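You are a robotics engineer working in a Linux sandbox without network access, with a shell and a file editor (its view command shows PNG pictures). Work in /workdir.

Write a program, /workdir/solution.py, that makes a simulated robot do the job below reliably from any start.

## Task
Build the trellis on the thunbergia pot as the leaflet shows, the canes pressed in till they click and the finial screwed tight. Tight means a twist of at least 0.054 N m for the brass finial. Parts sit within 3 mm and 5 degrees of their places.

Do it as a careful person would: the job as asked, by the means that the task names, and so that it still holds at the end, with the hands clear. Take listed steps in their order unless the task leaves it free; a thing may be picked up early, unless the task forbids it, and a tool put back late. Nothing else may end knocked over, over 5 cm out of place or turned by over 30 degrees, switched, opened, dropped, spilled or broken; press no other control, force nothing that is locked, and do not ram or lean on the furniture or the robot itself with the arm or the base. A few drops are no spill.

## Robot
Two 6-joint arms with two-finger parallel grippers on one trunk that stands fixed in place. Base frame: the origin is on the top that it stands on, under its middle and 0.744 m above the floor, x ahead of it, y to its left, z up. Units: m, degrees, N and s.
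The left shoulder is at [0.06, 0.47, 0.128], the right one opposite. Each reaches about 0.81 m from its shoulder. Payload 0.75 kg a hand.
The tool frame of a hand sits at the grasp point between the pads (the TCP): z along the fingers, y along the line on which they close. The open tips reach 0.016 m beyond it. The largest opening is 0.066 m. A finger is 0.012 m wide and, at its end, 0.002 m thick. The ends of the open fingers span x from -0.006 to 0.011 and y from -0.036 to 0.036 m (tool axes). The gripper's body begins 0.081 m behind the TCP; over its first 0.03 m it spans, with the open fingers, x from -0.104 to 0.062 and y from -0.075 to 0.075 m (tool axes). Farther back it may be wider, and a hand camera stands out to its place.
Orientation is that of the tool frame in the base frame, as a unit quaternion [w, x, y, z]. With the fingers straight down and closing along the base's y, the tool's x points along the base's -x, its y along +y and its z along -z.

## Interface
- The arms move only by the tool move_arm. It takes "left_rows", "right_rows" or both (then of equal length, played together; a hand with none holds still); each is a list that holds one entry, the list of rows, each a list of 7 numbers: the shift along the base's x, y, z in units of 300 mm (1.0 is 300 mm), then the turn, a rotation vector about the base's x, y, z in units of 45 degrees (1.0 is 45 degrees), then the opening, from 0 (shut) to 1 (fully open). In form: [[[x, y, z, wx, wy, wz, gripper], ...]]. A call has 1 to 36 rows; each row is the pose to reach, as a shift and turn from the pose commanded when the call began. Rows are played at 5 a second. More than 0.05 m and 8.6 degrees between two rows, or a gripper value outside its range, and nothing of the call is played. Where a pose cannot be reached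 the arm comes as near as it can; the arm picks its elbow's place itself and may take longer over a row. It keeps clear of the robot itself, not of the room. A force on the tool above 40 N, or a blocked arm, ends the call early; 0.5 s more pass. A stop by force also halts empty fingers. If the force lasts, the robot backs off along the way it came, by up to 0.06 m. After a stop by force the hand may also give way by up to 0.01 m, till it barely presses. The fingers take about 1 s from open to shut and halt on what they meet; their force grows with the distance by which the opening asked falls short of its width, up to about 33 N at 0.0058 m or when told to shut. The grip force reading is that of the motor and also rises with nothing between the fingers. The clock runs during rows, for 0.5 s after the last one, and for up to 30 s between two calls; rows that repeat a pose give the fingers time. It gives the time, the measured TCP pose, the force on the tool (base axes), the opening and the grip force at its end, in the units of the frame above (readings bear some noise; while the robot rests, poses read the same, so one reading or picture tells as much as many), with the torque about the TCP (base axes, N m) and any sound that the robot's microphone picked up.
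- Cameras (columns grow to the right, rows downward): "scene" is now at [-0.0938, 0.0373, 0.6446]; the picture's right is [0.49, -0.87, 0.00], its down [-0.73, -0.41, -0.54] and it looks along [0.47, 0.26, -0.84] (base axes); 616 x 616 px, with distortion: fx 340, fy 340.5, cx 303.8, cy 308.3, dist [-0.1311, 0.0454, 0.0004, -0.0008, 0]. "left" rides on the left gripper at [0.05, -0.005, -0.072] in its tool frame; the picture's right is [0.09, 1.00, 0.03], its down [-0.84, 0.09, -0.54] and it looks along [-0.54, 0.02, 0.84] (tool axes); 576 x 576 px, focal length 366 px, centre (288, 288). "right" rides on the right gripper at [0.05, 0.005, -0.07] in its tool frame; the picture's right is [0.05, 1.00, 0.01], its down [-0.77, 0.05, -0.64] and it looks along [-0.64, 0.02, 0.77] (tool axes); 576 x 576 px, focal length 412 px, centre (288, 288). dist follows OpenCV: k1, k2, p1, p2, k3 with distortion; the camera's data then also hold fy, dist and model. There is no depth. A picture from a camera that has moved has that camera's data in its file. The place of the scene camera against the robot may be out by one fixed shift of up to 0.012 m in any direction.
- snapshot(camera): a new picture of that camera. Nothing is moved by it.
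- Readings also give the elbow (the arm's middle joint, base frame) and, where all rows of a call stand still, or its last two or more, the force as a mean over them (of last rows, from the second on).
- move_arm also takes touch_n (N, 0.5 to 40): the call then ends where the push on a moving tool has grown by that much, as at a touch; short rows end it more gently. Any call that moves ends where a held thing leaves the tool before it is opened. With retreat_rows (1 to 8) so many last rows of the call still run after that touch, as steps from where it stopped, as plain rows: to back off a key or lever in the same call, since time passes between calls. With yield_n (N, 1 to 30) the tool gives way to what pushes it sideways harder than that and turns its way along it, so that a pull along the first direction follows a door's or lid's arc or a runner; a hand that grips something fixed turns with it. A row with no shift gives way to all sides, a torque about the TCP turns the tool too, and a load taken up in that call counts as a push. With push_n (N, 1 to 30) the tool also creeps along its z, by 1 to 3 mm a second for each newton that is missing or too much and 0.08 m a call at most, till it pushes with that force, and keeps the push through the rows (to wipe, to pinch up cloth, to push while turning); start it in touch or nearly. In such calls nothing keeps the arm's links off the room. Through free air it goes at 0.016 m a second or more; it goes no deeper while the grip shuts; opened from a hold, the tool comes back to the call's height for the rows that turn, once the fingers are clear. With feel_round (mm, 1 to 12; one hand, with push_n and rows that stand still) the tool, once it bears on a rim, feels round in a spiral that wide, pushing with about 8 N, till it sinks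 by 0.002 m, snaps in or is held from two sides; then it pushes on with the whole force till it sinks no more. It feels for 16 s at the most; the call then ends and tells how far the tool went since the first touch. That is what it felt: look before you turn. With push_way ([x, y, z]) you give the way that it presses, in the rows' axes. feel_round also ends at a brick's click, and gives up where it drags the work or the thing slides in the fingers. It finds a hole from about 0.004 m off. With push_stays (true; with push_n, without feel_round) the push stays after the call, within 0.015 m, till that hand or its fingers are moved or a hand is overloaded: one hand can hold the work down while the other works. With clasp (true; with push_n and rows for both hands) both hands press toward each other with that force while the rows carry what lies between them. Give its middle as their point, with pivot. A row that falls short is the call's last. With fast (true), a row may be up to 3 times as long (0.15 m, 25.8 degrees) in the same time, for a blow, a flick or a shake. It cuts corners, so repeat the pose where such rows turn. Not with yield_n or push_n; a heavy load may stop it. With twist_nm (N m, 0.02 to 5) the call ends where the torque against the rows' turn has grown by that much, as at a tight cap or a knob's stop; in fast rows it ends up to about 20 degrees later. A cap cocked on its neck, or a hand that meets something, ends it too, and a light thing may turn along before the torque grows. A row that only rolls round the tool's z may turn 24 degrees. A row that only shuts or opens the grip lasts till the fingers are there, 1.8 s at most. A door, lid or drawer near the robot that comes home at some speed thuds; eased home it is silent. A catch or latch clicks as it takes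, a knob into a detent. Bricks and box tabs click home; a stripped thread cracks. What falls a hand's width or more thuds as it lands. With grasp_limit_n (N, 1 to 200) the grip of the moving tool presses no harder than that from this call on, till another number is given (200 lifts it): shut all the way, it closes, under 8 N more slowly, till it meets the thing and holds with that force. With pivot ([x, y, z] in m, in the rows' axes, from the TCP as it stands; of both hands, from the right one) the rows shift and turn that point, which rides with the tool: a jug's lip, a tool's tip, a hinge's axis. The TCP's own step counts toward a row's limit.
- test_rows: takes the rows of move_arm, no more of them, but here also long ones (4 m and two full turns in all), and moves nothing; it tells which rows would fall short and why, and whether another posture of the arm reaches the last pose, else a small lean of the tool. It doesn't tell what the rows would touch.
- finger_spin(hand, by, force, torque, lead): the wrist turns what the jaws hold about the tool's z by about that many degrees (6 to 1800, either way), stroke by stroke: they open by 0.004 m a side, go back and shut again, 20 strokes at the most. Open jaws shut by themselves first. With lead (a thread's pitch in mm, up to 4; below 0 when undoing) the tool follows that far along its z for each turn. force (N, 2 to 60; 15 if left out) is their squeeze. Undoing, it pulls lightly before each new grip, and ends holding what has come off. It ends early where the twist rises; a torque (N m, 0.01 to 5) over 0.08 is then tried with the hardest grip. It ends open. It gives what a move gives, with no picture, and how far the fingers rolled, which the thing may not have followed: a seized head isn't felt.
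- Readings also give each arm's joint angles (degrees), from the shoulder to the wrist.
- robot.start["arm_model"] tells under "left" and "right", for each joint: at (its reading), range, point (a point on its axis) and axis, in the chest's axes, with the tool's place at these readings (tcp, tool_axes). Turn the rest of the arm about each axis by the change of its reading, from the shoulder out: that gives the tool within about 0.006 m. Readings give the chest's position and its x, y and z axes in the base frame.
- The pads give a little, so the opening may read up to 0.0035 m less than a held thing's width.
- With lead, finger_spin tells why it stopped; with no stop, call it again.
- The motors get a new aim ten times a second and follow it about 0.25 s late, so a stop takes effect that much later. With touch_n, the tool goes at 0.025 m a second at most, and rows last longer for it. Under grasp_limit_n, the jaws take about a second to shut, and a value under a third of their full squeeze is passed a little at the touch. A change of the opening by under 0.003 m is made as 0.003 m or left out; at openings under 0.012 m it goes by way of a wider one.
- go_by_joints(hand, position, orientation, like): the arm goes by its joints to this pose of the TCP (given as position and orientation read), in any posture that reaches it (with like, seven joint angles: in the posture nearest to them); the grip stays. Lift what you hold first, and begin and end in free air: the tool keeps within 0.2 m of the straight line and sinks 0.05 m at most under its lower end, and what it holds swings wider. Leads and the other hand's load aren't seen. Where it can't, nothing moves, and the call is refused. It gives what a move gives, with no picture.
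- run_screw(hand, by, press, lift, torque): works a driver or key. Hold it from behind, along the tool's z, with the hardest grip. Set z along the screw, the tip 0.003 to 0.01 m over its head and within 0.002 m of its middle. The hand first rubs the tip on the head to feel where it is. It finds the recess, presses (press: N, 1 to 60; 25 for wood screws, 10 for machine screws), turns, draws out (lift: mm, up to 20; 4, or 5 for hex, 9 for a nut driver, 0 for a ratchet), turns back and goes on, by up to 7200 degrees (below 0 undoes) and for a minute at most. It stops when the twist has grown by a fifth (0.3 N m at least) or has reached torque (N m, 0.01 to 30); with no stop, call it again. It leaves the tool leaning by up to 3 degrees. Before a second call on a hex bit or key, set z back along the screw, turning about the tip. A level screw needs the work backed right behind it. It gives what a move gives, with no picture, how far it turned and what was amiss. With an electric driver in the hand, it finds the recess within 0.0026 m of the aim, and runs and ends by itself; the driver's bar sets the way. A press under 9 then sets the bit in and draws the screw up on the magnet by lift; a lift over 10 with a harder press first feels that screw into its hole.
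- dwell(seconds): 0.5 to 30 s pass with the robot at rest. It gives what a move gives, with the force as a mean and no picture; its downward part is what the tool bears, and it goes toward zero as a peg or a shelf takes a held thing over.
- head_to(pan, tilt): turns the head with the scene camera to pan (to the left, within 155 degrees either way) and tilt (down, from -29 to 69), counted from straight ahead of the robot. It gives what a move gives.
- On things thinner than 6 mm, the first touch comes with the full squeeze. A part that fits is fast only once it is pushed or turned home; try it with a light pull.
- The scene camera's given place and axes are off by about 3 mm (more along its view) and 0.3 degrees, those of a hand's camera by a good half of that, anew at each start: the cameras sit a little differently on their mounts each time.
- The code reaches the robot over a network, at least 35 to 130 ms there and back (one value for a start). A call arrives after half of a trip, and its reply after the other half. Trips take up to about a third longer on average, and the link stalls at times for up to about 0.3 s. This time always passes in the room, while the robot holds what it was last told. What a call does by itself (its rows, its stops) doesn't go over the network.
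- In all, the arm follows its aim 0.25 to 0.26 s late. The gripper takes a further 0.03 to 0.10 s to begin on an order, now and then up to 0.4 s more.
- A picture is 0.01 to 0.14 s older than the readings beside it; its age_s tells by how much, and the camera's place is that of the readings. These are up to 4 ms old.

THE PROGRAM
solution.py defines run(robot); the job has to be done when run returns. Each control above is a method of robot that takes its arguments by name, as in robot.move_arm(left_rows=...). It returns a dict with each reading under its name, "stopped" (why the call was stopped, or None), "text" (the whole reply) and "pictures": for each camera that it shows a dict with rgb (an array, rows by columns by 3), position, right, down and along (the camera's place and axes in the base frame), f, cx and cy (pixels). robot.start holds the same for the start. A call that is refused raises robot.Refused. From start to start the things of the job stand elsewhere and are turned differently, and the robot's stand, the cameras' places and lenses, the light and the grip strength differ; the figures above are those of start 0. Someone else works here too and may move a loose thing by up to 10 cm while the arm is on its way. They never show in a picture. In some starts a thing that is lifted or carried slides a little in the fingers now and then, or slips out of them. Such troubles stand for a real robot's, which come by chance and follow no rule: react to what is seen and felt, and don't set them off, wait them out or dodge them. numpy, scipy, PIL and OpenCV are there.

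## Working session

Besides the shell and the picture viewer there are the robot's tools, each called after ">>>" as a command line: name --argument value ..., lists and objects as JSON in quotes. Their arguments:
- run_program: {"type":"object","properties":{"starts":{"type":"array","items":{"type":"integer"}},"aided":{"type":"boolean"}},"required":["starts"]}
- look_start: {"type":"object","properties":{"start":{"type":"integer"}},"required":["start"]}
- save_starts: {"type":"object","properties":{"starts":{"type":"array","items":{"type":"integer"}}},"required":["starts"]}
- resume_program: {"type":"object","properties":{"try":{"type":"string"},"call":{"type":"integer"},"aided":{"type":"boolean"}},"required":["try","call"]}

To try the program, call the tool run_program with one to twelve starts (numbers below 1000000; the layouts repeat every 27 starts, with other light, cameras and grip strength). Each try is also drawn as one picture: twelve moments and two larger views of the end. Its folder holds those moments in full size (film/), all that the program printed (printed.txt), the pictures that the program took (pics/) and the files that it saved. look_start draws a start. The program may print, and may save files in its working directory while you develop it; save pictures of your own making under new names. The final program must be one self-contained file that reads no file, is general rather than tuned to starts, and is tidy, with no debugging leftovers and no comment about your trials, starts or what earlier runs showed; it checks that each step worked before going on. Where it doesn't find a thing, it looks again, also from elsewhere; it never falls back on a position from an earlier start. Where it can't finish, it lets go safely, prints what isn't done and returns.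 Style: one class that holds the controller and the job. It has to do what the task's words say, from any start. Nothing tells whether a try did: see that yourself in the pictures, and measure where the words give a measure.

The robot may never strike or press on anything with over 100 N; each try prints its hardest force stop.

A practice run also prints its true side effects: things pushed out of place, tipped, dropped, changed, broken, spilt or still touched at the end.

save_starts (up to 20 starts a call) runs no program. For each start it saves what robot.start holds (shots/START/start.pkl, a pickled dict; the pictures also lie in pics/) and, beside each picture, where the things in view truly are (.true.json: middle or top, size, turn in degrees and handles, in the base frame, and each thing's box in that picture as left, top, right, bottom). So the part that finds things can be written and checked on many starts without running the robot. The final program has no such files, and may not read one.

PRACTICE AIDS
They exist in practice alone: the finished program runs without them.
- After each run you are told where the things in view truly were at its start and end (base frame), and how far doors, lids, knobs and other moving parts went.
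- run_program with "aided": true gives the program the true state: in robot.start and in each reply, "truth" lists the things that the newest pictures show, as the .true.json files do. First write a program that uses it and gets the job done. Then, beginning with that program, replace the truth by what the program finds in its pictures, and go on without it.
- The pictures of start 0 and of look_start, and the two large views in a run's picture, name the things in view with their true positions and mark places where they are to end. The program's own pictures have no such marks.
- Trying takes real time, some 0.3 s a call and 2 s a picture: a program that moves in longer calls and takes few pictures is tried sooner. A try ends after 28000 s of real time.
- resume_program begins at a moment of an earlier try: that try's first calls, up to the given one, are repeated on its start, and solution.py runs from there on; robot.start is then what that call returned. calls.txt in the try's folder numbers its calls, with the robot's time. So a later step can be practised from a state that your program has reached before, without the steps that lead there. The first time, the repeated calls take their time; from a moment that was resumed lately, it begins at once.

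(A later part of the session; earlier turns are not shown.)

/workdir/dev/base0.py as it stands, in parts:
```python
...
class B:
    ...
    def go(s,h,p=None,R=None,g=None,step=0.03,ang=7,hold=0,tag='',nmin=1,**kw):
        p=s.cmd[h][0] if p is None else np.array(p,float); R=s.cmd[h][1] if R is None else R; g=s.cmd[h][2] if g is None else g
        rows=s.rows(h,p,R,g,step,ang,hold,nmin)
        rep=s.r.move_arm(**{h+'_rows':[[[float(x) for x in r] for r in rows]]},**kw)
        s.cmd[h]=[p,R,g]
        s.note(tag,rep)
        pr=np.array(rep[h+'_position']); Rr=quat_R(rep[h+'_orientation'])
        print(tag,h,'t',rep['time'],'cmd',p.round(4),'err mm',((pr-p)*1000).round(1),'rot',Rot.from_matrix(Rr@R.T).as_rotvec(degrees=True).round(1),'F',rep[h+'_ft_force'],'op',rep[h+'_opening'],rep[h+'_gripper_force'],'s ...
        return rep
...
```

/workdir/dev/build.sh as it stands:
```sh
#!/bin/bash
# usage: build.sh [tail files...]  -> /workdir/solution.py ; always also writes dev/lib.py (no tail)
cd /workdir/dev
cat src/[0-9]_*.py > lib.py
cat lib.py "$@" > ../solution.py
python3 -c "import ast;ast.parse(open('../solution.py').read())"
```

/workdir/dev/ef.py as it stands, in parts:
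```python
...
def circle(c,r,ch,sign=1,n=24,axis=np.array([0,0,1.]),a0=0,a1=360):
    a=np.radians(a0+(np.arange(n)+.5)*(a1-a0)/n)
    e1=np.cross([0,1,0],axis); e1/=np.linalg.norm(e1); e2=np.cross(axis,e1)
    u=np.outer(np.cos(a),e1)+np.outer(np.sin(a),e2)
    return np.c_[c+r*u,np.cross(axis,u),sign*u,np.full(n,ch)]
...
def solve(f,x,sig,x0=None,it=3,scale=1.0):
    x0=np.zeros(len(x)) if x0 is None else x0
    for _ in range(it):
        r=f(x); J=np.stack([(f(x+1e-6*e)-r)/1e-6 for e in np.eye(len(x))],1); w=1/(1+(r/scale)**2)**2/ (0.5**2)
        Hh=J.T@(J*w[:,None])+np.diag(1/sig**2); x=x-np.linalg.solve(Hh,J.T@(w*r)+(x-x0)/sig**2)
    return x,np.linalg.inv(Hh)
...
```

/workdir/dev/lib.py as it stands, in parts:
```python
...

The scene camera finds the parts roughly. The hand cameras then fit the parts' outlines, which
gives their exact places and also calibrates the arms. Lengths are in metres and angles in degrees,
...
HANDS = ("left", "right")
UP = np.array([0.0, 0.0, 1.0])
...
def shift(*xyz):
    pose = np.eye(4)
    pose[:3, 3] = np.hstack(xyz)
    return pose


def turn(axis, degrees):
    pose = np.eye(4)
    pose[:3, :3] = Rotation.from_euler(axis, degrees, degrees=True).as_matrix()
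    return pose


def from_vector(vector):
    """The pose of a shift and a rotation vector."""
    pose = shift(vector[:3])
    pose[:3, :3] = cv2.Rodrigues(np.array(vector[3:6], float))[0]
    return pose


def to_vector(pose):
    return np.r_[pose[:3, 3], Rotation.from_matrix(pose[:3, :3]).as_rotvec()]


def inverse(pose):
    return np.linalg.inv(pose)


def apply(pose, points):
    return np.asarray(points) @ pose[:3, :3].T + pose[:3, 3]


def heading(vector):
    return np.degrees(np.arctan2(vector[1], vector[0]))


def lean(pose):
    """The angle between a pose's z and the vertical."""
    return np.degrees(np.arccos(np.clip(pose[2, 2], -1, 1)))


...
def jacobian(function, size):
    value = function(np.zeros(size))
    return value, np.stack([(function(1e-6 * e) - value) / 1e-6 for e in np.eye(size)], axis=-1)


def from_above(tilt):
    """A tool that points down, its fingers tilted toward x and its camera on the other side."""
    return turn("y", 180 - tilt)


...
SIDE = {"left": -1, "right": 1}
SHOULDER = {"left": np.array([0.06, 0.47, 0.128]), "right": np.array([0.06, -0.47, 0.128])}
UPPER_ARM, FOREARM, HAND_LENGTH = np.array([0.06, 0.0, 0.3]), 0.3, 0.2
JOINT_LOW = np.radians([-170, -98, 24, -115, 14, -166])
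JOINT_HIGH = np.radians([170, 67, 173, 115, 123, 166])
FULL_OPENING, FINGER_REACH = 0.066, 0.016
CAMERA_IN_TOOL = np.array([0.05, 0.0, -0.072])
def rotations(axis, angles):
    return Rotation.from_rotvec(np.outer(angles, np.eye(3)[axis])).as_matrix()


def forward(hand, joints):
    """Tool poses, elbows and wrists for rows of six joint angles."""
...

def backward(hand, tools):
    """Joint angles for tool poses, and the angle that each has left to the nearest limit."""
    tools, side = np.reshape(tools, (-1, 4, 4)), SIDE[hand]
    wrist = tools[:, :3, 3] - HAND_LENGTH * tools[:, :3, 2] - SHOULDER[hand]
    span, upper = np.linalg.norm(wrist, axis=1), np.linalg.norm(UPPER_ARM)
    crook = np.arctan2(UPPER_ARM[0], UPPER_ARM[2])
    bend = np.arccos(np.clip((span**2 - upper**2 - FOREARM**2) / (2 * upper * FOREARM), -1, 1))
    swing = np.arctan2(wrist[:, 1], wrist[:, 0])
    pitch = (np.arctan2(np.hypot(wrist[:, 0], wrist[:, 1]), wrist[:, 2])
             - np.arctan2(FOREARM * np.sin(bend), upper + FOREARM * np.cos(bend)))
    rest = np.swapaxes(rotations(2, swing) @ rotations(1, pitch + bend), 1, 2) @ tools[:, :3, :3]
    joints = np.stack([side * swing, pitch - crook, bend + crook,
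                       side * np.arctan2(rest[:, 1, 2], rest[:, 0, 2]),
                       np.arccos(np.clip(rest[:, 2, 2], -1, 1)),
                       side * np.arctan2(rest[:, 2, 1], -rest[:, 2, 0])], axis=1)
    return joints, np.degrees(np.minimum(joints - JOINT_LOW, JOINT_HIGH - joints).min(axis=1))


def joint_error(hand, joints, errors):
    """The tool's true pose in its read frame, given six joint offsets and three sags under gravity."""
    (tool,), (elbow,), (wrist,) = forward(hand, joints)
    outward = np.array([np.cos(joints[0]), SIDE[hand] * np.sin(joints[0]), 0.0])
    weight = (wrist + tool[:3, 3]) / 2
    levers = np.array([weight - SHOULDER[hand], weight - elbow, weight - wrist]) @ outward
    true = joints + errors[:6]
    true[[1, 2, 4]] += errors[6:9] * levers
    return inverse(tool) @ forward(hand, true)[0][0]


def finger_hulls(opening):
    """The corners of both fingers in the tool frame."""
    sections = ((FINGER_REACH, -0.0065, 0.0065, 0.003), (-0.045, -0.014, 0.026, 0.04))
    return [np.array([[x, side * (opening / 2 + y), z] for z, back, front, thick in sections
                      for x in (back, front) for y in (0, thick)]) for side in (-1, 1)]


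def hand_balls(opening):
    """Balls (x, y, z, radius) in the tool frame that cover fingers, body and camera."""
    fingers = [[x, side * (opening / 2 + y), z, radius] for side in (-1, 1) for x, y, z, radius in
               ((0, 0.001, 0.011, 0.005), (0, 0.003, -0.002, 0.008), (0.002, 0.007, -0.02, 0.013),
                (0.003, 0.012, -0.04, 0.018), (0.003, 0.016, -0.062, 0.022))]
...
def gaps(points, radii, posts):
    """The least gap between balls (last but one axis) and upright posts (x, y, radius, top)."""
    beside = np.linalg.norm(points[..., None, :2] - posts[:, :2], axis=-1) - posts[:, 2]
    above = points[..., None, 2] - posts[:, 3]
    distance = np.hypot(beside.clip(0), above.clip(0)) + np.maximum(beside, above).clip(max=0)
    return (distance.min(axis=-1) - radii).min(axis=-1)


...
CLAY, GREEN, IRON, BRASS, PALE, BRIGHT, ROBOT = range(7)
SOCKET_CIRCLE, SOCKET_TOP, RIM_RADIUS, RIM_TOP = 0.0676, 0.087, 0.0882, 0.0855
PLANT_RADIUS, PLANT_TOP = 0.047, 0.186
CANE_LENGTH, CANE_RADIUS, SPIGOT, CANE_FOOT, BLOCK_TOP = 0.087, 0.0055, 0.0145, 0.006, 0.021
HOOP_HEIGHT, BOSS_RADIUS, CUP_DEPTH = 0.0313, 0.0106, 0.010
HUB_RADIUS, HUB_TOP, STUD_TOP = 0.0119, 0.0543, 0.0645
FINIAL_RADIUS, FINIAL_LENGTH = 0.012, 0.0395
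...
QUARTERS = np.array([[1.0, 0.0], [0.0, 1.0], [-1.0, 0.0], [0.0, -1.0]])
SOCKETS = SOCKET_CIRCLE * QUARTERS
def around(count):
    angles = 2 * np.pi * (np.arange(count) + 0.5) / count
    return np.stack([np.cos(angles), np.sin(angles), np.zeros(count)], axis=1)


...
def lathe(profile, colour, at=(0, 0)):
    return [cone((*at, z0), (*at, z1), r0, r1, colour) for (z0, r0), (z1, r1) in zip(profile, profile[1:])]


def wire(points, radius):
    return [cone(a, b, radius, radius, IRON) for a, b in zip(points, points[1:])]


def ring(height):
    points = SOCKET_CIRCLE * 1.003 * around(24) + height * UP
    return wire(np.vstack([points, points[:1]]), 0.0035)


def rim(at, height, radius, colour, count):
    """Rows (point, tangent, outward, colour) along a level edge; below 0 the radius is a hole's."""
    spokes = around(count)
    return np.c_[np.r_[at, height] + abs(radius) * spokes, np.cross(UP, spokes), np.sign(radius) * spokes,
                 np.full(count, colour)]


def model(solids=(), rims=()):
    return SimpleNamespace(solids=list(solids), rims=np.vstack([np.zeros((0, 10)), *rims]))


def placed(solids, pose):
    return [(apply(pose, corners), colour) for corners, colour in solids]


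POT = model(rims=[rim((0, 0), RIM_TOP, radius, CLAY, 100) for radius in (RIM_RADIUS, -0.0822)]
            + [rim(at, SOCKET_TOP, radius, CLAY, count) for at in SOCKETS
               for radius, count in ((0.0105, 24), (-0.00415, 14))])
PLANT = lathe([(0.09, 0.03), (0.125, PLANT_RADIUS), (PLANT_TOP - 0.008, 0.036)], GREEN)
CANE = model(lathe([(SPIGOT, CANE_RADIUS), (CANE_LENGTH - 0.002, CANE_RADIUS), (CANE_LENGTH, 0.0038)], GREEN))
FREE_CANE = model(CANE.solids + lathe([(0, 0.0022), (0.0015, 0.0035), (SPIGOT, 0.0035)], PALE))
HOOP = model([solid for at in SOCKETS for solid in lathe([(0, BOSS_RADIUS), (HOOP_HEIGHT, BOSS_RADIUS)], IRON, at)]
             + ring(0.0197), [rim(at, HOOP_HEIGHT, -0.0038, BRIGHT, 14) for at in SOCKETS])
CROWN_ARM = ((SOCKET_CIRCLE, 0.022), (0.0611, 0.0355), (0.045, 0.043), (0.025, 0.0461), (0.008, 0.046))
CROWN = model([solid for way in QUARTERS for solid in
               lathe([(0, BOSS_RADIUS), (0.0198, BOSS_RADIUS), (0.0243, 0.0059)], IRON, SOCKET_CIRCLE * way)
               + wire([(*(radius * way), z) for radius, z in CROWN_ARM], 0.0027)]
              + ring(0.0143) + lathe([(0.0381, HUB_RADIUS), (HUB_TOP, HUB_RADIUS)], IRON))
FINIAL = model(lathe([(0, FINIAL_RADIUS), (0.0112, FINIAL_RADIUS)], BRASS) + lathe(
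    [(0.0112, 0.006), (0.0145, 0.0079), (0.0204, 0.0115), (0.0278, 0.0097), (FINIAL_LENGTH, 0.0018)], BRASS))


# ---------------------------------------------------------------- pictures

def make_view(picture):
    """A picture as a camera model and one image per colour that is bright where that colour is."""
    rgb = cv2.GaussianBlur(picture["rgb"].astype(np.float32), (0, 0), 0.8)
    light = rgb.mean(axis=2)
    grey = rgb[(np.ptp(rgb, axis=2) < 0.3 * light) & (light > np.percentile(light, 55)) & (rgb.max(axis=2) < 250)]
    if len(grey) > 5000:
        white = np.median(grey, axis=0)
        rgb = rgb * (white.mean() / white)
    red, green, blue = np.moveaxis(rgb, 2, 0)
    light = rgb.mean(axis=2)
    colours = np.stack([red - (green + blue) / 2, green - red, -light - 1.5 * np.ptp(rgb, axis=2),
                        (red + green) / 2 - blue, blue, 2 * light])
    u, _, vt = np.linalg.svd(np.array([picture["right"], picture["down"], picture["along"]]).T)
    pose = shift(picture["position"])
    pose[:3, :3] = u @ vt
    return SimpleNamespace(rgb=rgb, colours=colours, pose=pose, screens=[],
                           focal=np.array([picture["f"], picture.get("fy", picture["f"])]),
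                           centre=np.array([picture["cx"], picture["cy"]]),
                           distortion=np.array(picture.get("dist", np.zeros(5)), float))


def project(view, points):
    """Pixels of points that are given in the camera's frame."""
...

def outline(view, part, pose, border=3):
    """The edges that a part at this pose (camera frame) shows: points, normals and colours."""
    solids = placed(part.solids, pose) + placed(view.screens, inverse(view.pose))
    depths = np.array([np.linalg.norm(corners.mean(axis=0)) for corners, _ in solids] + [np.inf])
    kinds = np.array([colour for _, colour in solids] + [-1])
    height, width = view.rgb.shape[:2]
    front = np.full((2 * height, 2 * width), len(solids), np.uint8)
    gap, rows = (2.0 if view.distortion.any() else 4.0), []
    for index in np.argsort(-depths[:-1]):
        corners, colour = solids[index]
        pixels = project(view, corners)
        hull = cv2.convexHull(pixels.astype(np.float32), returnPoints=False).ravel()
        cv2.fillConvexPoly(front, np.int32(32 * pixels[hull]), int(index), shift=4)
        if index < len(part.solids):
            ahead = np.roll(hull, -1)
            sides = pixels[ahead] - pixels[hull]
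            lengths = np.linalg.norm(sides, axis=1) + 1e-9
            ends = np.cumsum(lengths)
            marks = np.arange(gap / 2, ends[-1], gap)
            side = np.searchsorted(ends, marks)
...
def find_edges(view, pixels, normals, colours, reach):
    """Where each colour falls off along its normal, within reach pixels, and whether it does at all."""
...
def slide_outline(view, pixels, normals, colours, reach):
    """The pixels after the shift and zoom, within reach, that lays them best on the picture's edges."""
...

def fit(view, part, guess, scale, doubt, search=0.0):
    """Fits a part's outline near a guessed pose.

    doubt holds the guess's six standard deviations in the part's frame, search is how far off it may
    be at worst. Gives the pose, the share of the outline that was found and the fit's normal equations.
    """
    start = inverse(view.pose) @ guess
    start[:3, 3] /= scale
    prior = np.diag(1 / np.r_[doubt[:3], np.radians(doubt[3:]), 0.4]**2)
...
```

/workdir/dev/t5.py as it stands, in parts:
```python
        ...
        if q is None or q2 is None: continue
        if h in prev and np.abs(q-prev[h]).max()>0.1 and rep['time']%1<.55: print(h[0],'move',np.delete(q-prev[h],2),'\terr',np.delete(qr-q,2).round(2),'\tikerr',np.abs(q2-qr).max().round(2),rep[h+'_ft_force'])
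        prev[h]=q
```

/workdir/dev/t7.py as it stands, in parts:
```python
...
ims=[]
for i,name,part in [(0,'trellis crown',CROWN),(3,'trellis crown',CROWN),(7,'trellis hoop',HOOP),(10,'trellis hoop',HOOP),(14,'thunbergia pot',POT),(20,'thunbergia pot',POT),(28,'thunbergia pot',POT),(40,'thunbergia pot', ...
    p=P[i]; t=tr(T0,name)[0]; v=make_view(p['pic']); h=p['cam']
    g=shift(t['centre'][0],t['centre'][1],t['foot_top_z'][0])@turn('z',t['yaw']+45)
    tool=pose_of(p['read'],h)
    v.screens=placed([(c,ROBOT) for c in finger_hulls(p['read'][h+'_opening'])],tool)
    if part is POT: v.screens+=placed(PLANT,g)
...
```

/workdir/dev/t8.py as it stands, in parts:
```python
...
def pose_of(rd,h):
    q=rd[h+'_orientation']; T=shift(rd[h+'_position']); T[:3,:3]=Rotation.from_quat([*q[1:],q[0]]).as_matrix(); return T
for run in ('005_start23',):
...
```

```bash
cd /workdir/dev; python3 - <<'EOF'
import re
p='src/2_arm.py'; s=open(p).read()
s=s.replace('''    return Rotation.from_rotvec(np.outer(angles, np.eye(3)[axis])).as_matrix()
''','''    matrices, a, b = np.zeros((len(angles), 3, 3)), (axis + 1) % 3, (axis + 2) % 3
    matrices[:, axis, axis] = 1
    matrices[:, a, a] = matrices[:, b, b] = np.cos(angles)
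    matrices[:, b, a], matrices[:, a, b] = np.sin(angles), -np.sin(angles)
    return matrices
''')
a=s.index('def backward'); b=s.index('def finger_hulls')
s=s[:a]+'''def backward(hand, tools):
    """Rows of joint angles for tool poses; out of reach, the elbow lies beyond its limit."""
    tools, side = np.reshape(tools, (-1, 4, 4)), SIDE[hand]
    wrist = tools[:, :3, 3] - HAND_LENGTH * tools[:, :3, 2] - SHOULDER[hand]
    span, upper = np.linalg.norm(wrist, axis=1), np.linalg.norm(UPPER_ARM)
    crook = np.arctan2(UPPER_ARM[0], UPPER_ARM[2])
    bend = np.arccos(np.clip((span**2 - upper**2 - FOREARM**2) / (2 * upper * FOREARM), -1, 1))
    swing = np.arctan2(wrist[:, 1], wrist[:, 0])
    pitch = (np.arctan2(np.hypot(wrist[:, 0], wrist[:, 1]), wrist[:, 2])
             - np.arctan2(FOREARM * np.sin(bend), upper + FOREARM * np.cos(bend)))
    rest = np.swapaxes(rotations(2, swing) @ rotations(1, pitch + bend), 1, 2) @ tools[:, :3, :3]
    return np.stack([side * swing, pitch - crook, bend + crook, side * np.arctan2(rest[:, 1, 2], rest[:, 0, 2]),
                     np.arccos(np.clip(rest[:, 2, 2], -1, 1)),
                     side * np.arctan2(rest[:, 2, 1], -rest[:, 2, 0])], axis=1)


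def margins(joints):
    """The degrees that each row of joint angles has left to the nearest limit."""
    return np.degrees(np.minimum(joints - JOINT_LOW, JOINT_HIGH - joints).min(axis=-1))


def joint_errors(joints, errors):
    """True less read joint angles, given six offsets and three sags under gravity."""
    q = np.atleast_2d(joints)
    hand = HAND_LENGTH / 2 * (np.sin(q[:, 1] + q[:, 2]) * np.cos(q[:, 4])
                              + np.cos(q[:, 1] + q[:, 2]) * np.cos(q[:, 3]) * np.sin(q[:, 4]))
    forearm = hand + FOREARM * np.sin(q[:, 1] + q[:, 2])
    arm = forearm + UPPER_ARM[2] * np.sin(q[:, 1]) + UPPER_ARM[0] * np.cos(q[:, 1])
    change = np.tile(errors[:6], (len(q), 1))
    change[:, [1, 2, 4]] += errors[6:9] * np.c_[arm, forearm, hand]
    return change


def between(hand, start, end, step=0.03, angle=7.0):
    """Rows of joint angles from just after start to end, in steps that the tool can take."""
    tools = forward(hand, np.linspace(start, end, 9))[0]
    shifts = np.linalg.norm(np.diff(tools[:, :3, 3], axis=0), axis=1)
    turns = Rotation.from_matrix(tools[1:, :3, :3] @ np.swapaxes(tools[:-1, :3, :3], 1, 2)).magnitude()
    count = int(8 * max(shifts.max() / step, np.degrees(turns.max()) / angle)) + 1
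    return np.linspace(start, end, count + 1)[1:]


'''+s[b:]
s=s.replace("sections = ((FINGER_REACH, -0.0065, 0.0065, 0.003), (-0.045, -0.014, 0.026, 0.04))","sections = ((FINGER_REACH + 0.001, -0.0065, 0.0075, 0.003), (-0.045, -0.009, 0.028, 0.04))")
open(p,'w').write(s)

p='src/3_parts.py'; s=open(p).read()
s=s.replace('''def model(solids=(), rims=()):
    return SimpleNamespace(solids=list(solids), rims=np.vstack([np.zeros((0, 10)), *rims]))
''','''def balls(points, radius):
    return [(*point, radius) for point in points]


def model(solids=(), rims=(), bulk=(), **more):
    """A part's looks (solids, rims), the balls that fill its bulk, and how it is handled."""
    return SimpleNamespace(solids=list(solids), rims=np.vstack([np.zeros((0, 10)), *rims]), bulk=np.array(bulk),
                           **more)
''')
a=s.index('POT = model')
s=s[:a]+'''POT = model(rims=[rim((0, 0), RIM_TOP, radius, CLAY, 100) for radius in (RIM_RADIUS, -0.0822)]
            + [rim(at, SOCKET_TOP, radius, CLAY, count) for at in SOCKETS
               for radius, count in ((0.0105, 24), (-0.00415, 14))],
            bulk=[(0, 0, SOCKET_TOP - RIM_RADIUS, RIM_RADIUS), (0, 0, PLANT_TOP - PLANT_RADIUS, PLANT_RADIUS)])
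POT_BODY = lathe([(0, 0.066), (RIM_TOP, RIM_RADIUS)], CLAY)
PLANT = lathe([(0.09, 0.03), (0.125, PLANT_RADIUS), (PLANT_TOP - 0.008, 0.036)], GREEN)
CANE = model(lathe([(SPIGOT, CANE_RADIUS), (CANE_LENGTH - 0.002, CANE_RADIUS), (CANE_LENGTH, 0.0038)], GREEN),
             bulk=balls(np.outer(np.linspace(0.0055, CANE_LENGTH - 0.0055, 6), UP), CANE_RADIUS))
FREE_CANE = model(CANE.solids + lathe([(0, 0.0022), (0.0015, 0.0035), (SPIGOT, 0.0035)], PALE), bulk=CANE.bulk)
HOOP = model([solid for at in SOCKETS for solid in lathe([(0, BOSS_RADIUS), (HOOP_HEIGHT, BOSS_RADIUS)], IRON, at)]
             + ring(0.0197), [rim(at, HOOP_HEIGHT, -0.0038, BRIGHT, 14) for at in SOCKETS],
             balls([(*at, z) for at in SOCKETS for z in (BOSS_RADIUS, HOOP_HEIGHT - BOSS_RADIUS)], BOSS_RADIUS)
             + balls(SOCKET_CIRCLE * around(24) + 0.0197 * UP, 0.0045))
CROWN_ARM = ((SOCKET_CIRCLE, 0.022), (0.0611, 0.0355), (0.045, 0.043), (0.025, 0.0461), (0.008, 0.046))
CROWN = model([solid for way in QUARTERS for solid in
               lathe([(0, BOSS_RADIUS), (0.0198, BOSS_RADIUS), (0.0243, 0.0059)], IRON, SOCKET_CIRCLE * way)
               + wire([(*(radius * way), z) for radius, z in CROWN_ARM], 0.0027)]
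              + ring(0.0143) + lathe([(0.0381, HUB_RADIUS), (HUB_TOP, HUB_RADIUS)], IRON),
              bulk=balls([(*at, BOSS_RADIUS) for at in SOCKETS], BOSS_RADIUS)
              + balls(SOCKET_CIRCLE * around(24) + 0.0143 * UP, 0.0045)
              + balls([(*(radius * way), z) for way in QUARTERS for radius, z in CROWN_ARM[1:4]], 0.004)
              + [(0, 0, HUB_TOP - HUB_RADIUS, HUB_RADIUS), (0, 0, STUD_TOP - 0.003, 0.003)])
FINIAL = model(lathe([(0, FINIAL_RADIUS), (0.0112, FINIAL_RADIUS)], BRASS) + lathe(
    [(0.0112, 0.006), (0.0145, 0.0079), (0.0204, 0.0115), (0.0278, 0.0097), (FINIAL_LENGTH, 0.0018)], BRASS),
    bulk=balls(np.outer([0.012, 0.0275], UP), FINIAL_RADIUS))


'''
open(p,'w').write(s)

p='src/4_vision.py'; s=open(p).read()
s=s.replace("colours=colours, pose=pose, screens=[],","colours=colours, pose=pose,")
s=s.replace('''def outline(view, part, pose, border=3):
    """The edges that a part at this pose (camera frame) shows: points, normals and colours."""
    solids = placed(part.solids, pose) + placed(view.screens, inverse(view.pose))
''','''def outline(view, part, pose, screens, border=3):
    """The edges that a part shows among other solids (camera frame): points, normals and colours."""
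    solids = placed(part.solids, pose) + screens
''')
s=s.replace('''        pixels = project(view, corners)
        hull =''','''        if corners[:, 2].max() < 0.02:
            continue
        pixels = project(view, corners)
        hull =''')
s=s.replace("gap, rows = (2.0 if view.distortion.any() else 4.0), []","gap, rows = (2.0 if view.distortion.any() else 4.0), [np.zeros((0, 7))]")
a=s.index('def fit(')
s=s[:a]+'''def fit(view, part, guess, doubt, screens=()):
    """Fits a part's outline near a guessed pose in the camera's frame, whose covariance is doubt.

    Gives the pose, the share of the outline that was found and the fit's normal equations.
    """
    prior = np.diag(np.full(7, 1 / 0.4**2))
    prior[:6, :6] = inverse(doubt)
    state, screens = np.zeros(7), list(screens)
    result = SimpleNamespace(pose=guess, share=0.0, count=0)

    def pixels_at(points, change):
        return project(view, apply(guess @ from_vector(state[:6] + change), points))

    slope = jacobian(lambda change: pixels_at(part.bulk[:, :3], change), 6)[1]
    reach = min(110, 3 * np.sqrt(np.median(np.einsum("pai,ij,paj->pa", slope, doubt, slope).max(axis=1))))
    reaches = (4, 3, 2, 2) if view.distortion.any() else (9, 6, 4, 2.5, 2)
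    if reach > reaches[0]:
        points, normals, colours = outline(view, part, guess, screens, -reach / 2)
        if len(points) < 12:
            return result
        goal = slide_outline(view, pixels_at(points, 0), normals, colours, reach)
        for _ in range(3):
            miss, slope = jacobian(lambda change: (pixels_at(points, change) - goal).ravel(), 6)
            weighted = slope.T * 5 / len(points)
            state[:6] -= np.linalg.solve(weighted @ slope + prior[:6, :6], weighted @ miss + prior[:6, :6] @ state[:6])
    for reach in reaches:
        points, normals, colours = outline(view, part, guess @ from_vector(state), screens)
        if len(points) < 12:
            return result
        goal, found = find_edges(view, pixels_at(points, 0), normals, colours, reach)
        for _ in range(2):
            # The seventh unknown is by how many pixels blur and shadow swell the outline.
            miss, slope = jacobian(lambda change: ((pixels_at(points, change[:6]) - goal) * normals).sum(axis=1)
                                   + state[6] + change[6], 7)
            weighted = slope.T * found / (1 + (2.5 * miss / reach)**2)**2 * min(2.5, 150 / len(points))
            state -= np.linalg.solve(weighted @ slope + prior, weighted @ miss + prior @ state)
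    pose = guess @ from_vector(state)
    miss, slope = jacobian(lambda change: ((project(view, apply(pose @ from_vector(change), points)) - goal)
                                           * normals).sum(axis=1) + state[6] + change[6], 7)
    good = found & (abs(miss) < 1.0)
    weighted = slope.T * found / (1 + (miss / 0.8)**2)**2 * min(2.5, 150 / len(points))
    hessian, gradient = weighted @ slope, weighted @ miss
    swell = hessian[:6, 6] / (hessian[6, 6] + prior[6, 6])
    return SimpleNamespace(pose=pose, share=good.mean(), count=good.sum(), pixels=pixels_at(points, 0), good=good,
                           surprise=state[:6] @ prior[:6, :6] @ state[:6],
                           hessian=hessian[:6, :6] - np.outer(swell, hessian[6, :6]),
                           gradient=gradient[:6] - swell * (gradient[6] + prior[6, 6] * state[6]))


'''
open(p,'w').write(s)
EOF
cat > src/6_control.py <<'EOF'
# ---------------------------------------------------------------- the controller

def spread(shifts, turns):
    """Standard deviations of a pose, from millimetres and degrees."""
    return np.r_[np.broadcast_to(shifts, 3) / 1000, np.radians(np.broadcast_to(turns, 3))]


ARM_DOUBT = np.r_[np.radians([2.0] * 6), 0.03, 0.05, 0.1]
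WANDER = spread(0.6, 0.2)
NOD = np.radians([0.8, 3.6, 2.8, 1.2, 1.4, 1.2])
FIXTURES = np.array([[0, 0, 10, 0], [0, 0, 0.06, 0.05], [-0.01, 0, 0.035, 0.75]]
                    + [[x, y, radius, top] for y in (0.47, -0.47) for x, radius, top in
                       ((0.06, 0.125, 0.015), (0.06, 0.07, 0.17), (-0.06, 0.06, 0.09))])


class TrellisBuilder:
    def __init__(self, robot):
        self.robot, self.read = robot, robot.start
        self.opening = dict.fromkeys(HANDS, FULL_OPENING)
        self.mount = {hand: inverse(self.read_tool(hand)) @ make_view(robot.start["pictures"][hand]).pose
                      for hand in HANDS}
        self.things, self.block, self.calibrated, self.working = {}, [], set(), None
        self.slots, self.state, self.covariance = {}, np.zeros(0), np.zeros((0, 0))
        self.renew("scale", [0.05], 0.97)
        self.renew("table", [0.006], -0.005)
        self.renew("scene camera", spread(7, 0.4))
        for hand in HANDS:
            self.renew(hand + " joints", ARM_DOUBT)
            self.renew(hand + " camera", spread(2, 0.3))
            self.renew(hand + " wander", WANDER)

    # One Kalman filter holds the errors of arms and cameras and the pose of every part.

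    def renew(self, name, deviations, value=0.0):
        """Starts an estimate afresh."""
        if name not in self.slots:
            self.slots[name] = len(self.state) + np.arange(len(deviations))
            self.state = np.pad(self.state, (0, len(deviations)))
            self.covariance = np.pad(self.covariance, (0, len(deviations)))
        self.fade(name, deviations, 0.0)
        self.state[self.slots[name]] = value

    def fade(self, name, deviations, kept):
        slot = self.slots[name]
        self.state[slot] *= kept
        self.covariance[slot] *= kept
        self.covariance[:, slot] *= kept
        self.loosen(name, np.sqrt(1 - kept**2) * np.array(deviations))

    def loosen(self, name, deviations):
        self.covariance[self.slots[name], self.slots[name]] += np.square(deviations)

    def value(self, name):
        return self.state[self.slots[name]]

    @property
    def scale(self):
        return self.value("scale")[0]

    @property
    def table(self):
        return self.value("table")[0]

    def read_tool(self, hand):
        pose = shift(self.read[hand + "_position"])
        pose[:3, :3] = Rotation.from_quat(np.roll(self.read[hand + "_orientation"], -1)).as_matrix()
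        return pose

    def joints(self, hand):
        return backward(hand, self.read_tool(hand))[0]

    def tools_at(self, hand, joints):
        """Where the tool truly is at rows of read joint angles."""
        true = joints + joint_errors(joints, self.value(hand + " joints"))
        return forward(hand, true)[0] @ from_vector(self.value(hand + " wander"))

    def joints_for(self, hand, tools):
        """Rows of read joint angles that truly bring the tool to these poses."""
        joints = true = backward(hand, tools @ inverse(from_vector(self.value(hand + " wander"))))
        for _ in range(2):
            joints = true - joint_errors(joints, self.value(hand + " joints"))
        return np.where(true[:, 2:3] < np.radians(16), -np.pi, joints)

    def tool(self, hand):
        return self.tools_at(hand, self.joints(hand))[0]

    def camera(self, name, view):
        error = from_vector(self.value(name + " camera"))
        if name == "scene":
            return shift(error[:3, 3]) @ view.pose @ shift(-error[:3, 3]) @ error
        return self.tools_at(name, backward(name, view.pose @ inverse(self.mount[name])))[0] @ self.mount[name] @ error

    def frame(self, support):
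        if support == "table":
            return shift(0, 0, self.table)
        return self.tool(support) if support in HANDS else self.pose(support)

    def pose(self, name):
        thing = self.things[name]
        return self.frame(thing.support) @ thing.pivot @ from_vector(self.value(name)) @ thing.rest

    def put(self, name, part, support, pose, deviations):
        """Notes that a thing rests on the table, on another thing or in a hand."""
        local = inverse(self.frame(support)) @ pose
        pivot = np.eye(4) if support in HANDS else shift(local[:3, 3])
        self.things[name] = SimpleNamespace(part=part, support=support, pivot=pivot, rest=inverse(pivot) @ local)
        self.renew(name, deviations)

    def held(self, hand):
        return next((name for name, thing in self.things.items() if thing.support == hand), None)

    def sized(self, pose):
        """A pose that also scales a model to the kit's size."""
        return pose @ np.diag([self.scale] * 3 + [1])

    def seen_from(self, camera, view, name):
        """A thing's pose in the camera's frame, in a world shrunk so that the kit has its nominal size."""
        pose = inverse(self.camera(camera, view)) @ self.pose(name)
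        pose[:3, 3] /= self.scale
        return pose

    def linearised(self, camera, view, name, origin):
        """How a thing's pose in the camera differs from origin, and how that changes with the state."""
        names, link = ["scale", "table"], name
        while link in self.things:
            names, link = names + [link], self.things[link].support
        names += [slot for slot in self.slots if slot.split()[0] in (camera, link) and slot != "table"]
        used, state = np.concatenate([self.slots[slot] for slot in names]), self.state

        def difference(change):
            self.state = state.copy()
            self.state[used] += change
            return to_vector(inverse(origin) @ self.seen_from(camera, view, name))

        slope = np.zeros((6, len(state)))
        miss, slope[:, used] = jacobian(difference, len(used))
        self.state = state
        return miss, slope

    def screens(self, camera, view, name):
        """The solids that may hide a thing, in the frame that seen_from uses."""
        solids = [] if camera == "scene" else placed(
            [(corners, ROBOT) for corners in finger_hulls(self.read[camera + "_opening"])], self.tool(camera))
        for other, thing in self.things.items():
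            own = [] if other == name else thing.part.solids
            if other == "pot":
                own = PLANT + (POT_BODY if name != "pot" and self.things[name].support == "table" else [])
            solids += placed(own, self.sized(self.pose(other)))
        return placed(solids, inverse(self.sized(self.camera(camera, view))))

    def match(self, camera, view, name):
        guess = self.seen_from(camera, view, name)
        slope = self.linearised(camera, view, name, guess)[1]
        doubt = slope @ self.covariance @ slope.T + np.diag(spread(0.3, 0.2)**2)
        return fit(view, self.things[name].part, guess, doubt, self.screens(camera, view, name))

    def measure(self, camera, view, name, least=0.55):
        """Looks for a thing near where it should be; if it is there, all estimates learn from it."""
        found = self.match(camera, view, name)
        if found.share < least or found.count < 15 or found.surprise > 40:
            return False
        before = self.state
        for _ in range(2):
            miss, slope = self.linearised(camera, view, name, found.pose)
            doubt = slope @ self.covariance @ slope.T + np.diag(spread(0.15, 0.1)**2)
            gain = self.covariance @ slope.T @ inverse(np.eye(6) + found.hessian @ doubt)
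            self.state = before - gain @ (found.hessian @ (miss + slope @ (before - self.state)) + found.gradient)
        self.covariance = self.covariance - gain @ found.hessian @ slope @ self.covariance
        self.covariance = (self.covariance + self.covariance.T) / 2
        return True

    def look(self, camera):
        return make_view(self.robot.snapshot(camera=camera)["pictures"][camera])

    # Moving

    def call(self, control, **arguments):
        before = {hand: self.joints(hand) for hand in HANDS}
        self.read = getattr(self.robot, control)(**arguments)
        for hand in HANDS:
            self.fade(hand + " wander", WANDER, np.exp(-np.linalg.norm(self.joints(hand) - before[hand]) / 0.7))
        return self.read

    def play(self, hand, tools, start=None, **options):
        """Plays read poses as rows that count from the present reading; False if the call was stopped."""
        start, tools = self.read_tool(hand) if start is None else start, np.array(tools)
        turns = Rotation.from_matrix(tools[:, :3, :3] @ start[:3, :3].T).as_rotvec(degrees=True)
        rows = np.c_[(tools[:, :3, 3] - start[:3, 3]) / 0.3, turns / 45,
                     np.full(len(tools), self.opening[hand] / FULL_OPENING)]
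        return not self.call("move_arm", **{hand + "_rows": [rows.tolist()]}, **options)["stopped"]

    def follow(self, hand, waypoints, step=0.03, **options):
        """Goes through rows of joint angles; False if something stopped the arm."""
        path = [self.joints(hand)]
        for waypoint in waypoints:
            path += list(between(hand, path[-1], waypoint, step))
        tools = forward(hand, path)[0]
        return all(self.play(hand, tools[first + 1:first + 22], tools[first], **options)
                   for first in range(0, len(tools) - 1, 21))

    def line(self, hand, goal, step=0.015, **options):
        """Moves the tool straight to a true pose nearby."""
        start = self.tool(hand)
        change = to_vector(inverse(start) @ goal)
        shares = np.linspace(0, 1, 2 + int(np.linalg.norm(change[:3]) / step))[1:]
        joints = self.joints_for(hand, np.array([start @ from_vector(share * change) for share in shares]))
        return self.follow(hand, joints[margins(joints) > -4], **options)

    def rise(self, hand, height, **options):
        return self.line(hand, shift(height * UP) @ self.tool(hand), **options)

    def nod(self, hand, goal):
        """Backs off and comes down to a pose, so that every joint ends on the same side of its friction."""
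        joints = self.joints_for(hand, goal)[0]
        back = np.maximum(joints - NOD, np.minimum(joints, JOINT_LOW - np.radians(5)))
        return margins(joints) > -5 and self.follow(hand, [back, back, (back + joints) / 2, joints, joints])

    def settle(self, hand, goal, point=(0, 0, 0), within=0.0005):
        """Nods until a point of the tool lies where the goal pose has it."""
        for _ in range(5):
            if not self.nod(hand, goal):
                return False
            miss = apply(self.tool(hand), point) - apply(goal, point)
            if np.linalg.norm(miss * [1, 1, 0.4]) < within:
                return True
        return np.linalg.norm(miss) < 4 * within

    def set_opening(self, hand, opening, **options):
        self.opening[hand] = opening
        return self.play(hand, [self.read_tool(hand)] * 2, **options)

    # Planning

    def posts(self, without=()):
        """Everything that stands in the way, as upright posts."""
        rows = [FIXTURES + [0, 0, 0, self.table], *self.block]
        for name, thing in self.things.items():
            if thing.support not in HANDS and name not in without:
                bulk, pose = thing.part.bulk, self.sized(self.pose(name))
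                if name.startswith("cane") and lean(self.pose(name)) < 10:
                    bulk = bulk[-1:]
                points, radii = apply(pose, bulk[:, :3]), self.scale * bulk[:, 3]
                rows.append(np.c_[points[:, :2], radii, points[:, 2] + radii])
        return np.vstack(rows)

    def room(self, hand, joints, posts, opening, load=None):
        """The least gap between the arm, with the balls of its load, and the posts, for rows of joint angles."""
        tools, elbow, wrist = forward(hand, joints + joint_errors(joints, self.value(hand + " joints")))
        bulk = hand_balls(opening) if load is None else np.vstack([hand_balls(opening), load])
        forearm = elbow[:, None] + np.linspace(0, 1, 6)[:, None] * (wrist - elbow)[:, None]
        points = np.concatenate([bulk[:, :3] @ np.swapaxes(tools[:, :3, :3], 1, 2) + tools[:, None, :3, 3], forearm], 1)
        return gaps(points, np.r_[bulk[:, 3], np.full(6, 0.04)], posts)

    def load(self, hand):
        name = self.held(hand)
        if name:
            bulk = self.things[name].part.bulk
            return np.c_[apply(inverse(self.tool(hand)) @ self.sized(self.pose(name)), bulk[:, :3]), bulk[:, 3]]

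    def rate(self, hand, tools, posts, opening, rise):
        """A cost for coming down by rise to each of these tool poses; infinite where the arm can't."""
        joints = np.array([self.joints_for(hand, shift(share * rise * UP) @ tools) for share in (0, 0.5, 1)])
        margin = margins(joints).min(axis=0)
        able = (margin > 0) & (abs(joints[0] - joints[2]).max(axis=1) < 0.8)
        costs = np.full(len(tools), np.inf)
        if able.any():
            room = self.room(hand, joints[0, able], posts, opening)
            costs[able] = np.where(room > 0.0005, 3 * np.exp(-room / 0.005) + 2 * np.exp(-margin[able] / 8)
                                   + 3 * np.exp(-(np.degrees(joints[0, able, 4]) - 14) / 12), np.inf)
        return costs

    def route(self, hand, goal):
        """Waypoints to these joint angles that keep the arm and its load clear of everything."""
        start, posts, load = self.joints(hand), self.posts(), self.load(hand)
        opening = max(self.opening[hand], self.read[hand + "_opening"])
        ends = self.room(hand, np.array([start, goal]), posts, opening, load)

        def raised(joints, height):
            """The same wrist, higher and where need be nearer to the shoulder."""
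            tool = shift(height * UP) @ forward(hand, joints)[0][0]
            wrist = tool[:3, 3] - HAND_LENGTH * tool[:3, 2] - SHOULDER[hand]
            tool[:2, 3] -= wrist[:2] * max(0, 1 - np.sqrt(max(0.01, 0.585**2 - wrist[2]**2)) / np.hypot(*wrist[:2]))
            return np.clip(backward(hand, tool)[0], JOINT_LOW, JOINT_HIGH)

        def shortfall(waypoints):
            path = np.vstack([between(hand, a, b, 0.015) for a, b in zip([start] + waypoints, waypoints)])
            tools = forward(hand, np.vstack([start, path]))[0][:, :3, 3]
            gone = np.cumsum(np.linalg.norm(np.diff(tools, axis=0), axis=1))
            wanted = np.minimum(0.035, np.minimum(ends[0] + 0.3 * gone, ends[1] + 0.3 * (gone[-1] - gone)) - 0.003)
            return (wanted - self.room(hand, path, posts, opening, load)).max()

        options = [[goal]] + [[raised(start, up), raised(goal, down), goal] for up, down in sorted(
            ((up, down) for up in (0.03, 0.08, 0.16, 0.25) for down in (0.03, 0.08, 0.16, 0.25)), key=sum)]
        high = [np.r_[joints[0], np.radians([-25, 75]), joints[3:]] for joints in (start, goal)]
        options += [[raised(start, up), *high, raised(goal, up), goal] for up in (0.04, 0.1, 0.2)]
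        best = np.inf, None
        for waypoints in options:
            best = min(best, (shortfall(waypoints), waypoints), key=lambda pair: pair[0])
            if best[0] <= 0:
                break
        return best[1]

    def travel(self, hand, goal):
        """Takes the tool to a true pose, with the other arm out of the way."""
        if self.working not in (None, hand):
            self.park(self.working)
        self.working = hand
        return self.follow(hand, self.route(hand, self.joints_for(hand, goal)[0]))

    def park(self, hand):
        folded = np.radians([[swing, -55, 110, 0, 110, 0] for swing in (0, -15, 15, -30, 30)])
        room = self.room(hand, folded, self.posts(), FULL_OPENING, self.load(hand))
        self.follow(hand, self.route(hand, folded[room.clip(max=0.06).argmax()]))
        self.working = None

    def viewpoints(self, hand, point, distance):
        """Tool poses from which the hand's camera sees a point, the best first."""
        sight = CAMERA_IN_TOOL + distance * np.array([-0.37, 0.0, 0.93])
        tilts = np.repeat([0, 15, 30, 45, 60], 24)
        tools = np.array([shift(point) @ turn("z", 15 * index) @ from_above(tilt) @ shift(-sight)
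                          for index, tilt in enumerate(tilts)])
        costs = self.rate(hand, tools, self.posts() + [0, 0, 0.025, 0.025], FULL_OPENING, 0.0) + tilts / 30
        costs += 0.3 * abs(self.joints_for(hand, tools) - self.joints(hand)).max(axis=1)
        order = np.argsort(costs)
        return tools[order[np.isfinite(costs[order])]]

EOF
cat > src/7_job.py <<'EOF'
    # The job

    def calibrate(self, hand):
        """Looks at the pot with the wrist rolled three ways, which tells the errors of this arm and its camera."""
        rolls = []
        for distance in (0.27, 0.22, 0.2):
            tools = self.viewpoints(hand, apply(self.pose("pot"), SOCKET_TOP * self.scale * UP), distance)
            roll = self.joints_for(hand, tools)[:, 5]
            fresh = np.min([abs(roll - other) for other in rolls + [99]], axis=0).clip(max=1.1)
            self.travel(hand, tools[fresh.argmax()])
            if not self.measure(hand, self.look(hand), "pot"):
                return False
            rolls.append(self.joints(hand)[5])
        self.calibrated.add(hand)
        return True

    def cane_grips(self, pose, tilts):
        return np.array([[pose @ turn("z", spin) @ shift(0.072 * self.scale * UP) @ from_above(tilt)
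                          for spin in range(0, 360, 15)] for tilt in tilts])


def run(robot):
    TrellisBuilder(robot).build()
EOF
cat > tail_dbg.py <<'EOF'


# ================= development hooks (never in the final file)
import pickle as _pk, time as _tm, traceback as _tb
np.set_printoptions(linewidth=200, suppress=True, precision=2)
MM = np.array([1e3] * 3 + [57.3] * 3)
NAMES = {"pot": "thunbergia pot", "hoop": "trellis hoop", "crown": "trellis crown", "finial": "brass finial", "cane": "trellis cane"}


class Debug(TrellisBuilder):
    def __init__(self, robot):
        self.log, self.n, self.lines, self.truth = [], 0, [], robot.start.get("truth")
        self.calls = 0
        super().__init__(robot)

    def say(self, *a):
        self.lines.append("%4d %6.1f " % (self.calls, self.read["time"]) + " ".join(str(x) for x in a))

    def call(self, control, **arguments):
        r = super().call(control, **arguments)
        self.calls += 1
        extra = [l for l in r["text"].split("\n") if not l.startswith(("left", "right", "time", "chest", "head"))]
        opts = {k: v for k, v in arguments.items() if not k.endswith("rows")}
        if r["stopped"] or extra or opts:
            h = "left" if "left_rows" in arguments or arguments.get("hand") == "left" else "right"
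            self.say("  call", control, opts, "stopped:", r["stopped"], "|", " / ".join(extra)[:400], "F", r[h + "_ft_force"], "op", r[h + "_opening"])
        return r

    def look(self, camera):
        r = self.robot.snapshot(camera=camera)
        self.calls += 1
        self.truth = r.get("truth", self.truth)
        v = make_view(r["pictures"][camera])
        self.n += 1
        v.number, v.canvas = self.n, r["pictures"][camera]["rgb"].copy()
        cv2.imwrite("v%03d.jpg" % v.number, v.canvas[..., ::-1])
        self.log.append((self.n, camera, {k: x for k, x in r["pictures"][camera].items() if k != "rgb"},
                         {k: x for k, x in self.read.items() if k not in ("pictures", "text")}, r.get("truth"), self.dump(), r.get("taken")))
        return v

    def dump(self):
        return _pk.dumps({k: v for k, v in self.__dict__.items() if k not in ("robot", "log", "lines", "read", "things", "last", "truth")} |
                         {"things": {n: dict(vars(t), part=[k for k, m in globals().items() if m is t.part][0]) for n, t in self.things.items()}})

    def restore(self, blob):
        d = _pk.loads(blob)
        things = d.pop("things")
        self.__dict__.update(d)
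        self.things = {n: SimpleNamespace(**dict(t, part=globals()[t["part"]])) for n, t in things.items()}

    def match(self, camera, view, name):
        self.last = super().match(camera, view, name)
        return self.last

    def measure(self, camera, view, name, *a, **k):
        before = self.seen_from(camera, view, name)
        ok = super().measure(camera, view, name, *a, **k)
        f = self.last
        d = to_vector(inverse(before) @ self.seen_from(camera, view, name)) * MM
        self.say("  v%03d" % getattr(view, "number", 0), camera, name, "ok" if ok else "FAIL", "share %.2f n %d surprise %.1f" % (f.share, f.count, getattr(f, "surprise", -1)), "moved", d.round(1), self.versus(name))
        if f.count and hasattr(view, "canvas"):
            for px, gd in zip(f.pixels, f.good):
                cv2.circle(view.canvas, tuple(np.int32(px * 16)), 12, (0, 255, 255) if gd else (255, 0, 0), -1, shift=4)
            cv2.imwrite("v%03d.jpg" % view.number, view.canvas[..., ::-1], [1, 92])
        return ok

    def versus(self, name):
        ts = [t for t in self.truth or [] if t["name"] == NAMES[name.split()[0]]]
        if not ts:
            return ""
        h = {"pot": 0.093, "hoop": HOOP_HEIGHT / 2, "crown": STUD_TOP / 2, "finial": FINIAL_LENGTH / 2, "cane": CANE_LENGTH / 2}[name.split()[0]]
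        c = apply(self.pose(name), h * self.scale * UP)
        t = min(ts, key=lambda t: np.linalg.norm(t["centre"] - c))
        return "| est-truth %s lean %.1f/%s" % (((c - t["centre"]) * 1e3).round(1), lean(self.pose(name)), t["tilt"])

    def settle(self, hand, goal, point=(0, 0, 0), *a, **k):
        n = self.calls
        ok = super().settle(hand, goal, point, *a, **k)
        self.say("  settle", ok, "nods", self.calls - n, "miss", ((apply(self.tool(hand), point) - apply(goal, point)) * 1e3).round(1), "rot", (to_vector(self.tool(hand) @ inverse(goal)) * MM)[3:].round(1))
        return ok

    def truth_survey(self):
        k = 0
        for t in self.truth:
            foot = shift(t["centre"][0], t["centre"][1], self.table)
            for name, part in (("pot", POT), ("hoop", HOOP), ("crown", CROWN)):
                if t["name"] == NAMES[name] and name not in self.things:
                    self.put(name, part, "table", foot @ turn("z", t["yaw"] + 45), spread([5, 5, 0.2], [0.1, 0.1, 3]))
            if t["name"] == NAMES["cane"] and t["foot_top_z"][0] < 0.02:
                self.put("cane %d" % k, CANE, "table", foot @ shift(CANE_FOOT * self.scale * UP), spread([4, 4, 0.5], [1.5, 1.5, 0.1]))
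                k += 1

    def finish(self):
        self.say("scale %.4f table %.1f" % (self.scale, self.table * 1e3))
        for h in HANDS:
            self.say(h, "joints", np.degrees(self.value(h + " joints")), "camera", self.value(h + " camera") * MM)
        open("trace.txt", "w").write("\n".join(self.lines) + "\n")
        _pk.dump(self.log, open("log.pkl", "wb"))


def run(robot):
    b = Debug(robot)
    try:
        experiment(b) if "experiment" in globals() else b.build()
    except Exception:
        b.say(_tb.format_exc())
        print(_tb.format_exc())
    b.finish()
EOF
cat > exp1.py <<'EOF'


def experiment(s):
    s.truth_survey()
    for h in HANDS: s.park(h)
    v = s.look("scene")
    for n in ("pot", "hoop", "crown"): s.measure("scene", v, n)
    hand = "left"
    s.calibrate(hand)
    tilts = (0, 10, 20, 30)
    for k in range(2):
        seat = s.pose("pot") @ shift(s.scale * SOCKETS[k], s.scale * (SOCKET_TOP - SPIGOT))
        pl = s.cane_grips(seat, tilts); plc = s.rate(hand, pl.reshape(-1, 4, 4), s.posts(), 0.025, 0.06).reshape(len(tilts), -1)
        best = []
        for n in [n for n in s.things if n.startswith("cane") and s.things[n].support == "table"]:
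            pk = s.cane_grips(s.pose(n), tilts); c = s.rate(hand, pk.reshape(-1, 4, 4), s.posts([n]), 0.03, 0.06).reshape(len(tilts), -1)
            tot = c.min(1) + plc.min(1) + np.array(tilts) / 15; i = tot.argmin()
            best.append((tot[i], n, i, c[i].argmin()))
        cost, n, i, j = min(best); s.say("plan", cost, n, tilts[i], j)
        s.opening[hand] = 0.03
        g = lambda: s.cane_grips(s.pose(n), tilts)[i, j]
        s.travel(hand, shift(0.05 * UP) @ g())
        s.measure(hand, s.look(hand), n)
        s.settle(hand, shift(0.04 * UP) @ g(), within=0.001)
        s.measure(hand, s.look(hand), n)
        s.line(hand, g())
        s.say("at grasp", to_vector(inverse(g()) @ s.tool(hand)) * MM)
        s.measure(hand, s.look(hand), n)
        s.set_opening(hand, 0)
        s.say("closed", s.read[hand + "_opening"], s.read[hand + "_gripper_force"], to_vector(inverse(g()) @ s.tool(hand)) * MM)
        loc = inverse(s.tool(hand)) @ s.pose(n)
        ax = loc[:3, 2]; tl = np.degrees(np.arctan2(-ax[0], -ax[2])); at = apply(loc, 0.072 * s.scale * UP)
        s.put(n, FREE_CANE, hand, s.tool(hand) @ shift(at[0], 0, at[2]) @ inverse(shift(0.072 * s.scale * UP) @ from_above(tl)), spread([1, 0.2, 1], [0.5, 2, 0.1]))
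        s.rise(hand, 0.06)
        s.measure(hand, s.look(hand), n)
        spin = 15 * plc[i].argmin()
        def goal(h):
            seat = s.pose("pot") @ shift(s.scale * SOCKETS[k], s.scale * SOCKET_TOP + h)
            grip = inverse(s.pose(n)) @ s.tool(hand)
            return seat @ turn("z", spin - heading(-grip[:3, 0])) @ grip
        tip = lambda: (inverse(s.tool(hand)) @ s.pose(n))[:3, 3]
        rel = lambda: (to_vector(inverse(s.pose("pot") @ shift(s.scale * SOCKETS[k], s.scale * SOCKET_TOP)) @ s.pose(n) @ turn("z", heading(s.pose("pot")[:3, 0]) - heading(s.pose(n)[:3, 0]))) * MM)[:5].round(1)
        s.travel(hand, goal(0.04))
        s.nod(hand, goal(0.02))
        v = s.look(hand); s.measure(hand, v, n); s.measure(hand, v, "pot")
        s.settle(hand, goal(0.004), tip())
        v = s.look(hand); s.measure(hand, v, n); s.measure(hand, v, "pot")
        s.say("rel", rel())
        s.settle(hand, goal(0.004), tip())
        s.line(hand, goal(-0.005), step=0.003); s.say("rel", rel(), s.read[hand + "_ft_force"])
        s.look(hand)
        if k == 0:
            for _ in range(7):
                s.rise(hand, -0.006, step=0.003); s.say("rel", rel(), s.read[hand + "_ft_force"])
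        else:
            for f in (5, 10, 18, 26):
                s.play(hand, [s.read_tool(hand)] * 10, push_n=f, push_way=[0, 0, -1]); s.say("rel", rel(), s.read[hand + "_ft_force"])
        s.loosen(n, spread([1, 0.1, 2], [0.5, 2, 0.1]))
        v = s.look(hand); s.measure(hand, v, n); s.measure(hand, v, "pot"); s.say("rel", rel())
        if k == 0: s.rise(hand, 0.03)
        s.set_opening(hand, 0.025)
        s.put(n, CANE, "pot", seat, spread([0.5, 0.5, 3], [1, 1, 0.1]))
        s.rise(hand, 0.06)
        v = s.look(hand); s.measure(hand, v, "pot"); s.measure(hand, v, n); s.say("offset", s.value(n) * MM)
EOF
./build.sh tail_dbg.py exp1.py; cat > t9.py <<'EOF'
from lib import *
for h in HANDS:
    print(forward(h,np.radians([0,-55,110,0,110,0])))
EOF
python3 t9.py
```

```text
(array([[[-0.96592583,  0.        ,  0.25881905,  0.1461784 ],
        [ 0.        ,  1.        ,  0.        ,  0.47      ],
        [-0.25881905,  0.        , -0.96592583,  0.32810982],
        [ 0.        ,  0.        ,  0.        ,  1.        ]]]), array([[-0.15133103,  0.47      ,  0.34922205]]), array([[0.09441459, 0.47      , 0.52129498]]))
(array([[[-0.96592583,  0.        ,  0.25881905,  0.1461784 ],
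        [ 0.        ,  1.        ,  0.        , -0.47      ],
        [-0.25881905,  0.        , -0.96592583,  0.32810982],
        [ 0.        ,  0.        ,  0.        ,  1.        ]]]), array([[-0.15133103, -0.47      ,  0.34922205]]), array([[ 0.09441459, -0.47      ,  0.52129498]]))
```

```bash
cd /workdir/dev; sed -i 's/\[swing, -55, 110, 0, 110, 0\]/[swing, -40, 105, 0, 112, 0]/' src/6_control.py; ./build.sh tail_dbg.py exp1.py
```

```text
(no output)
```

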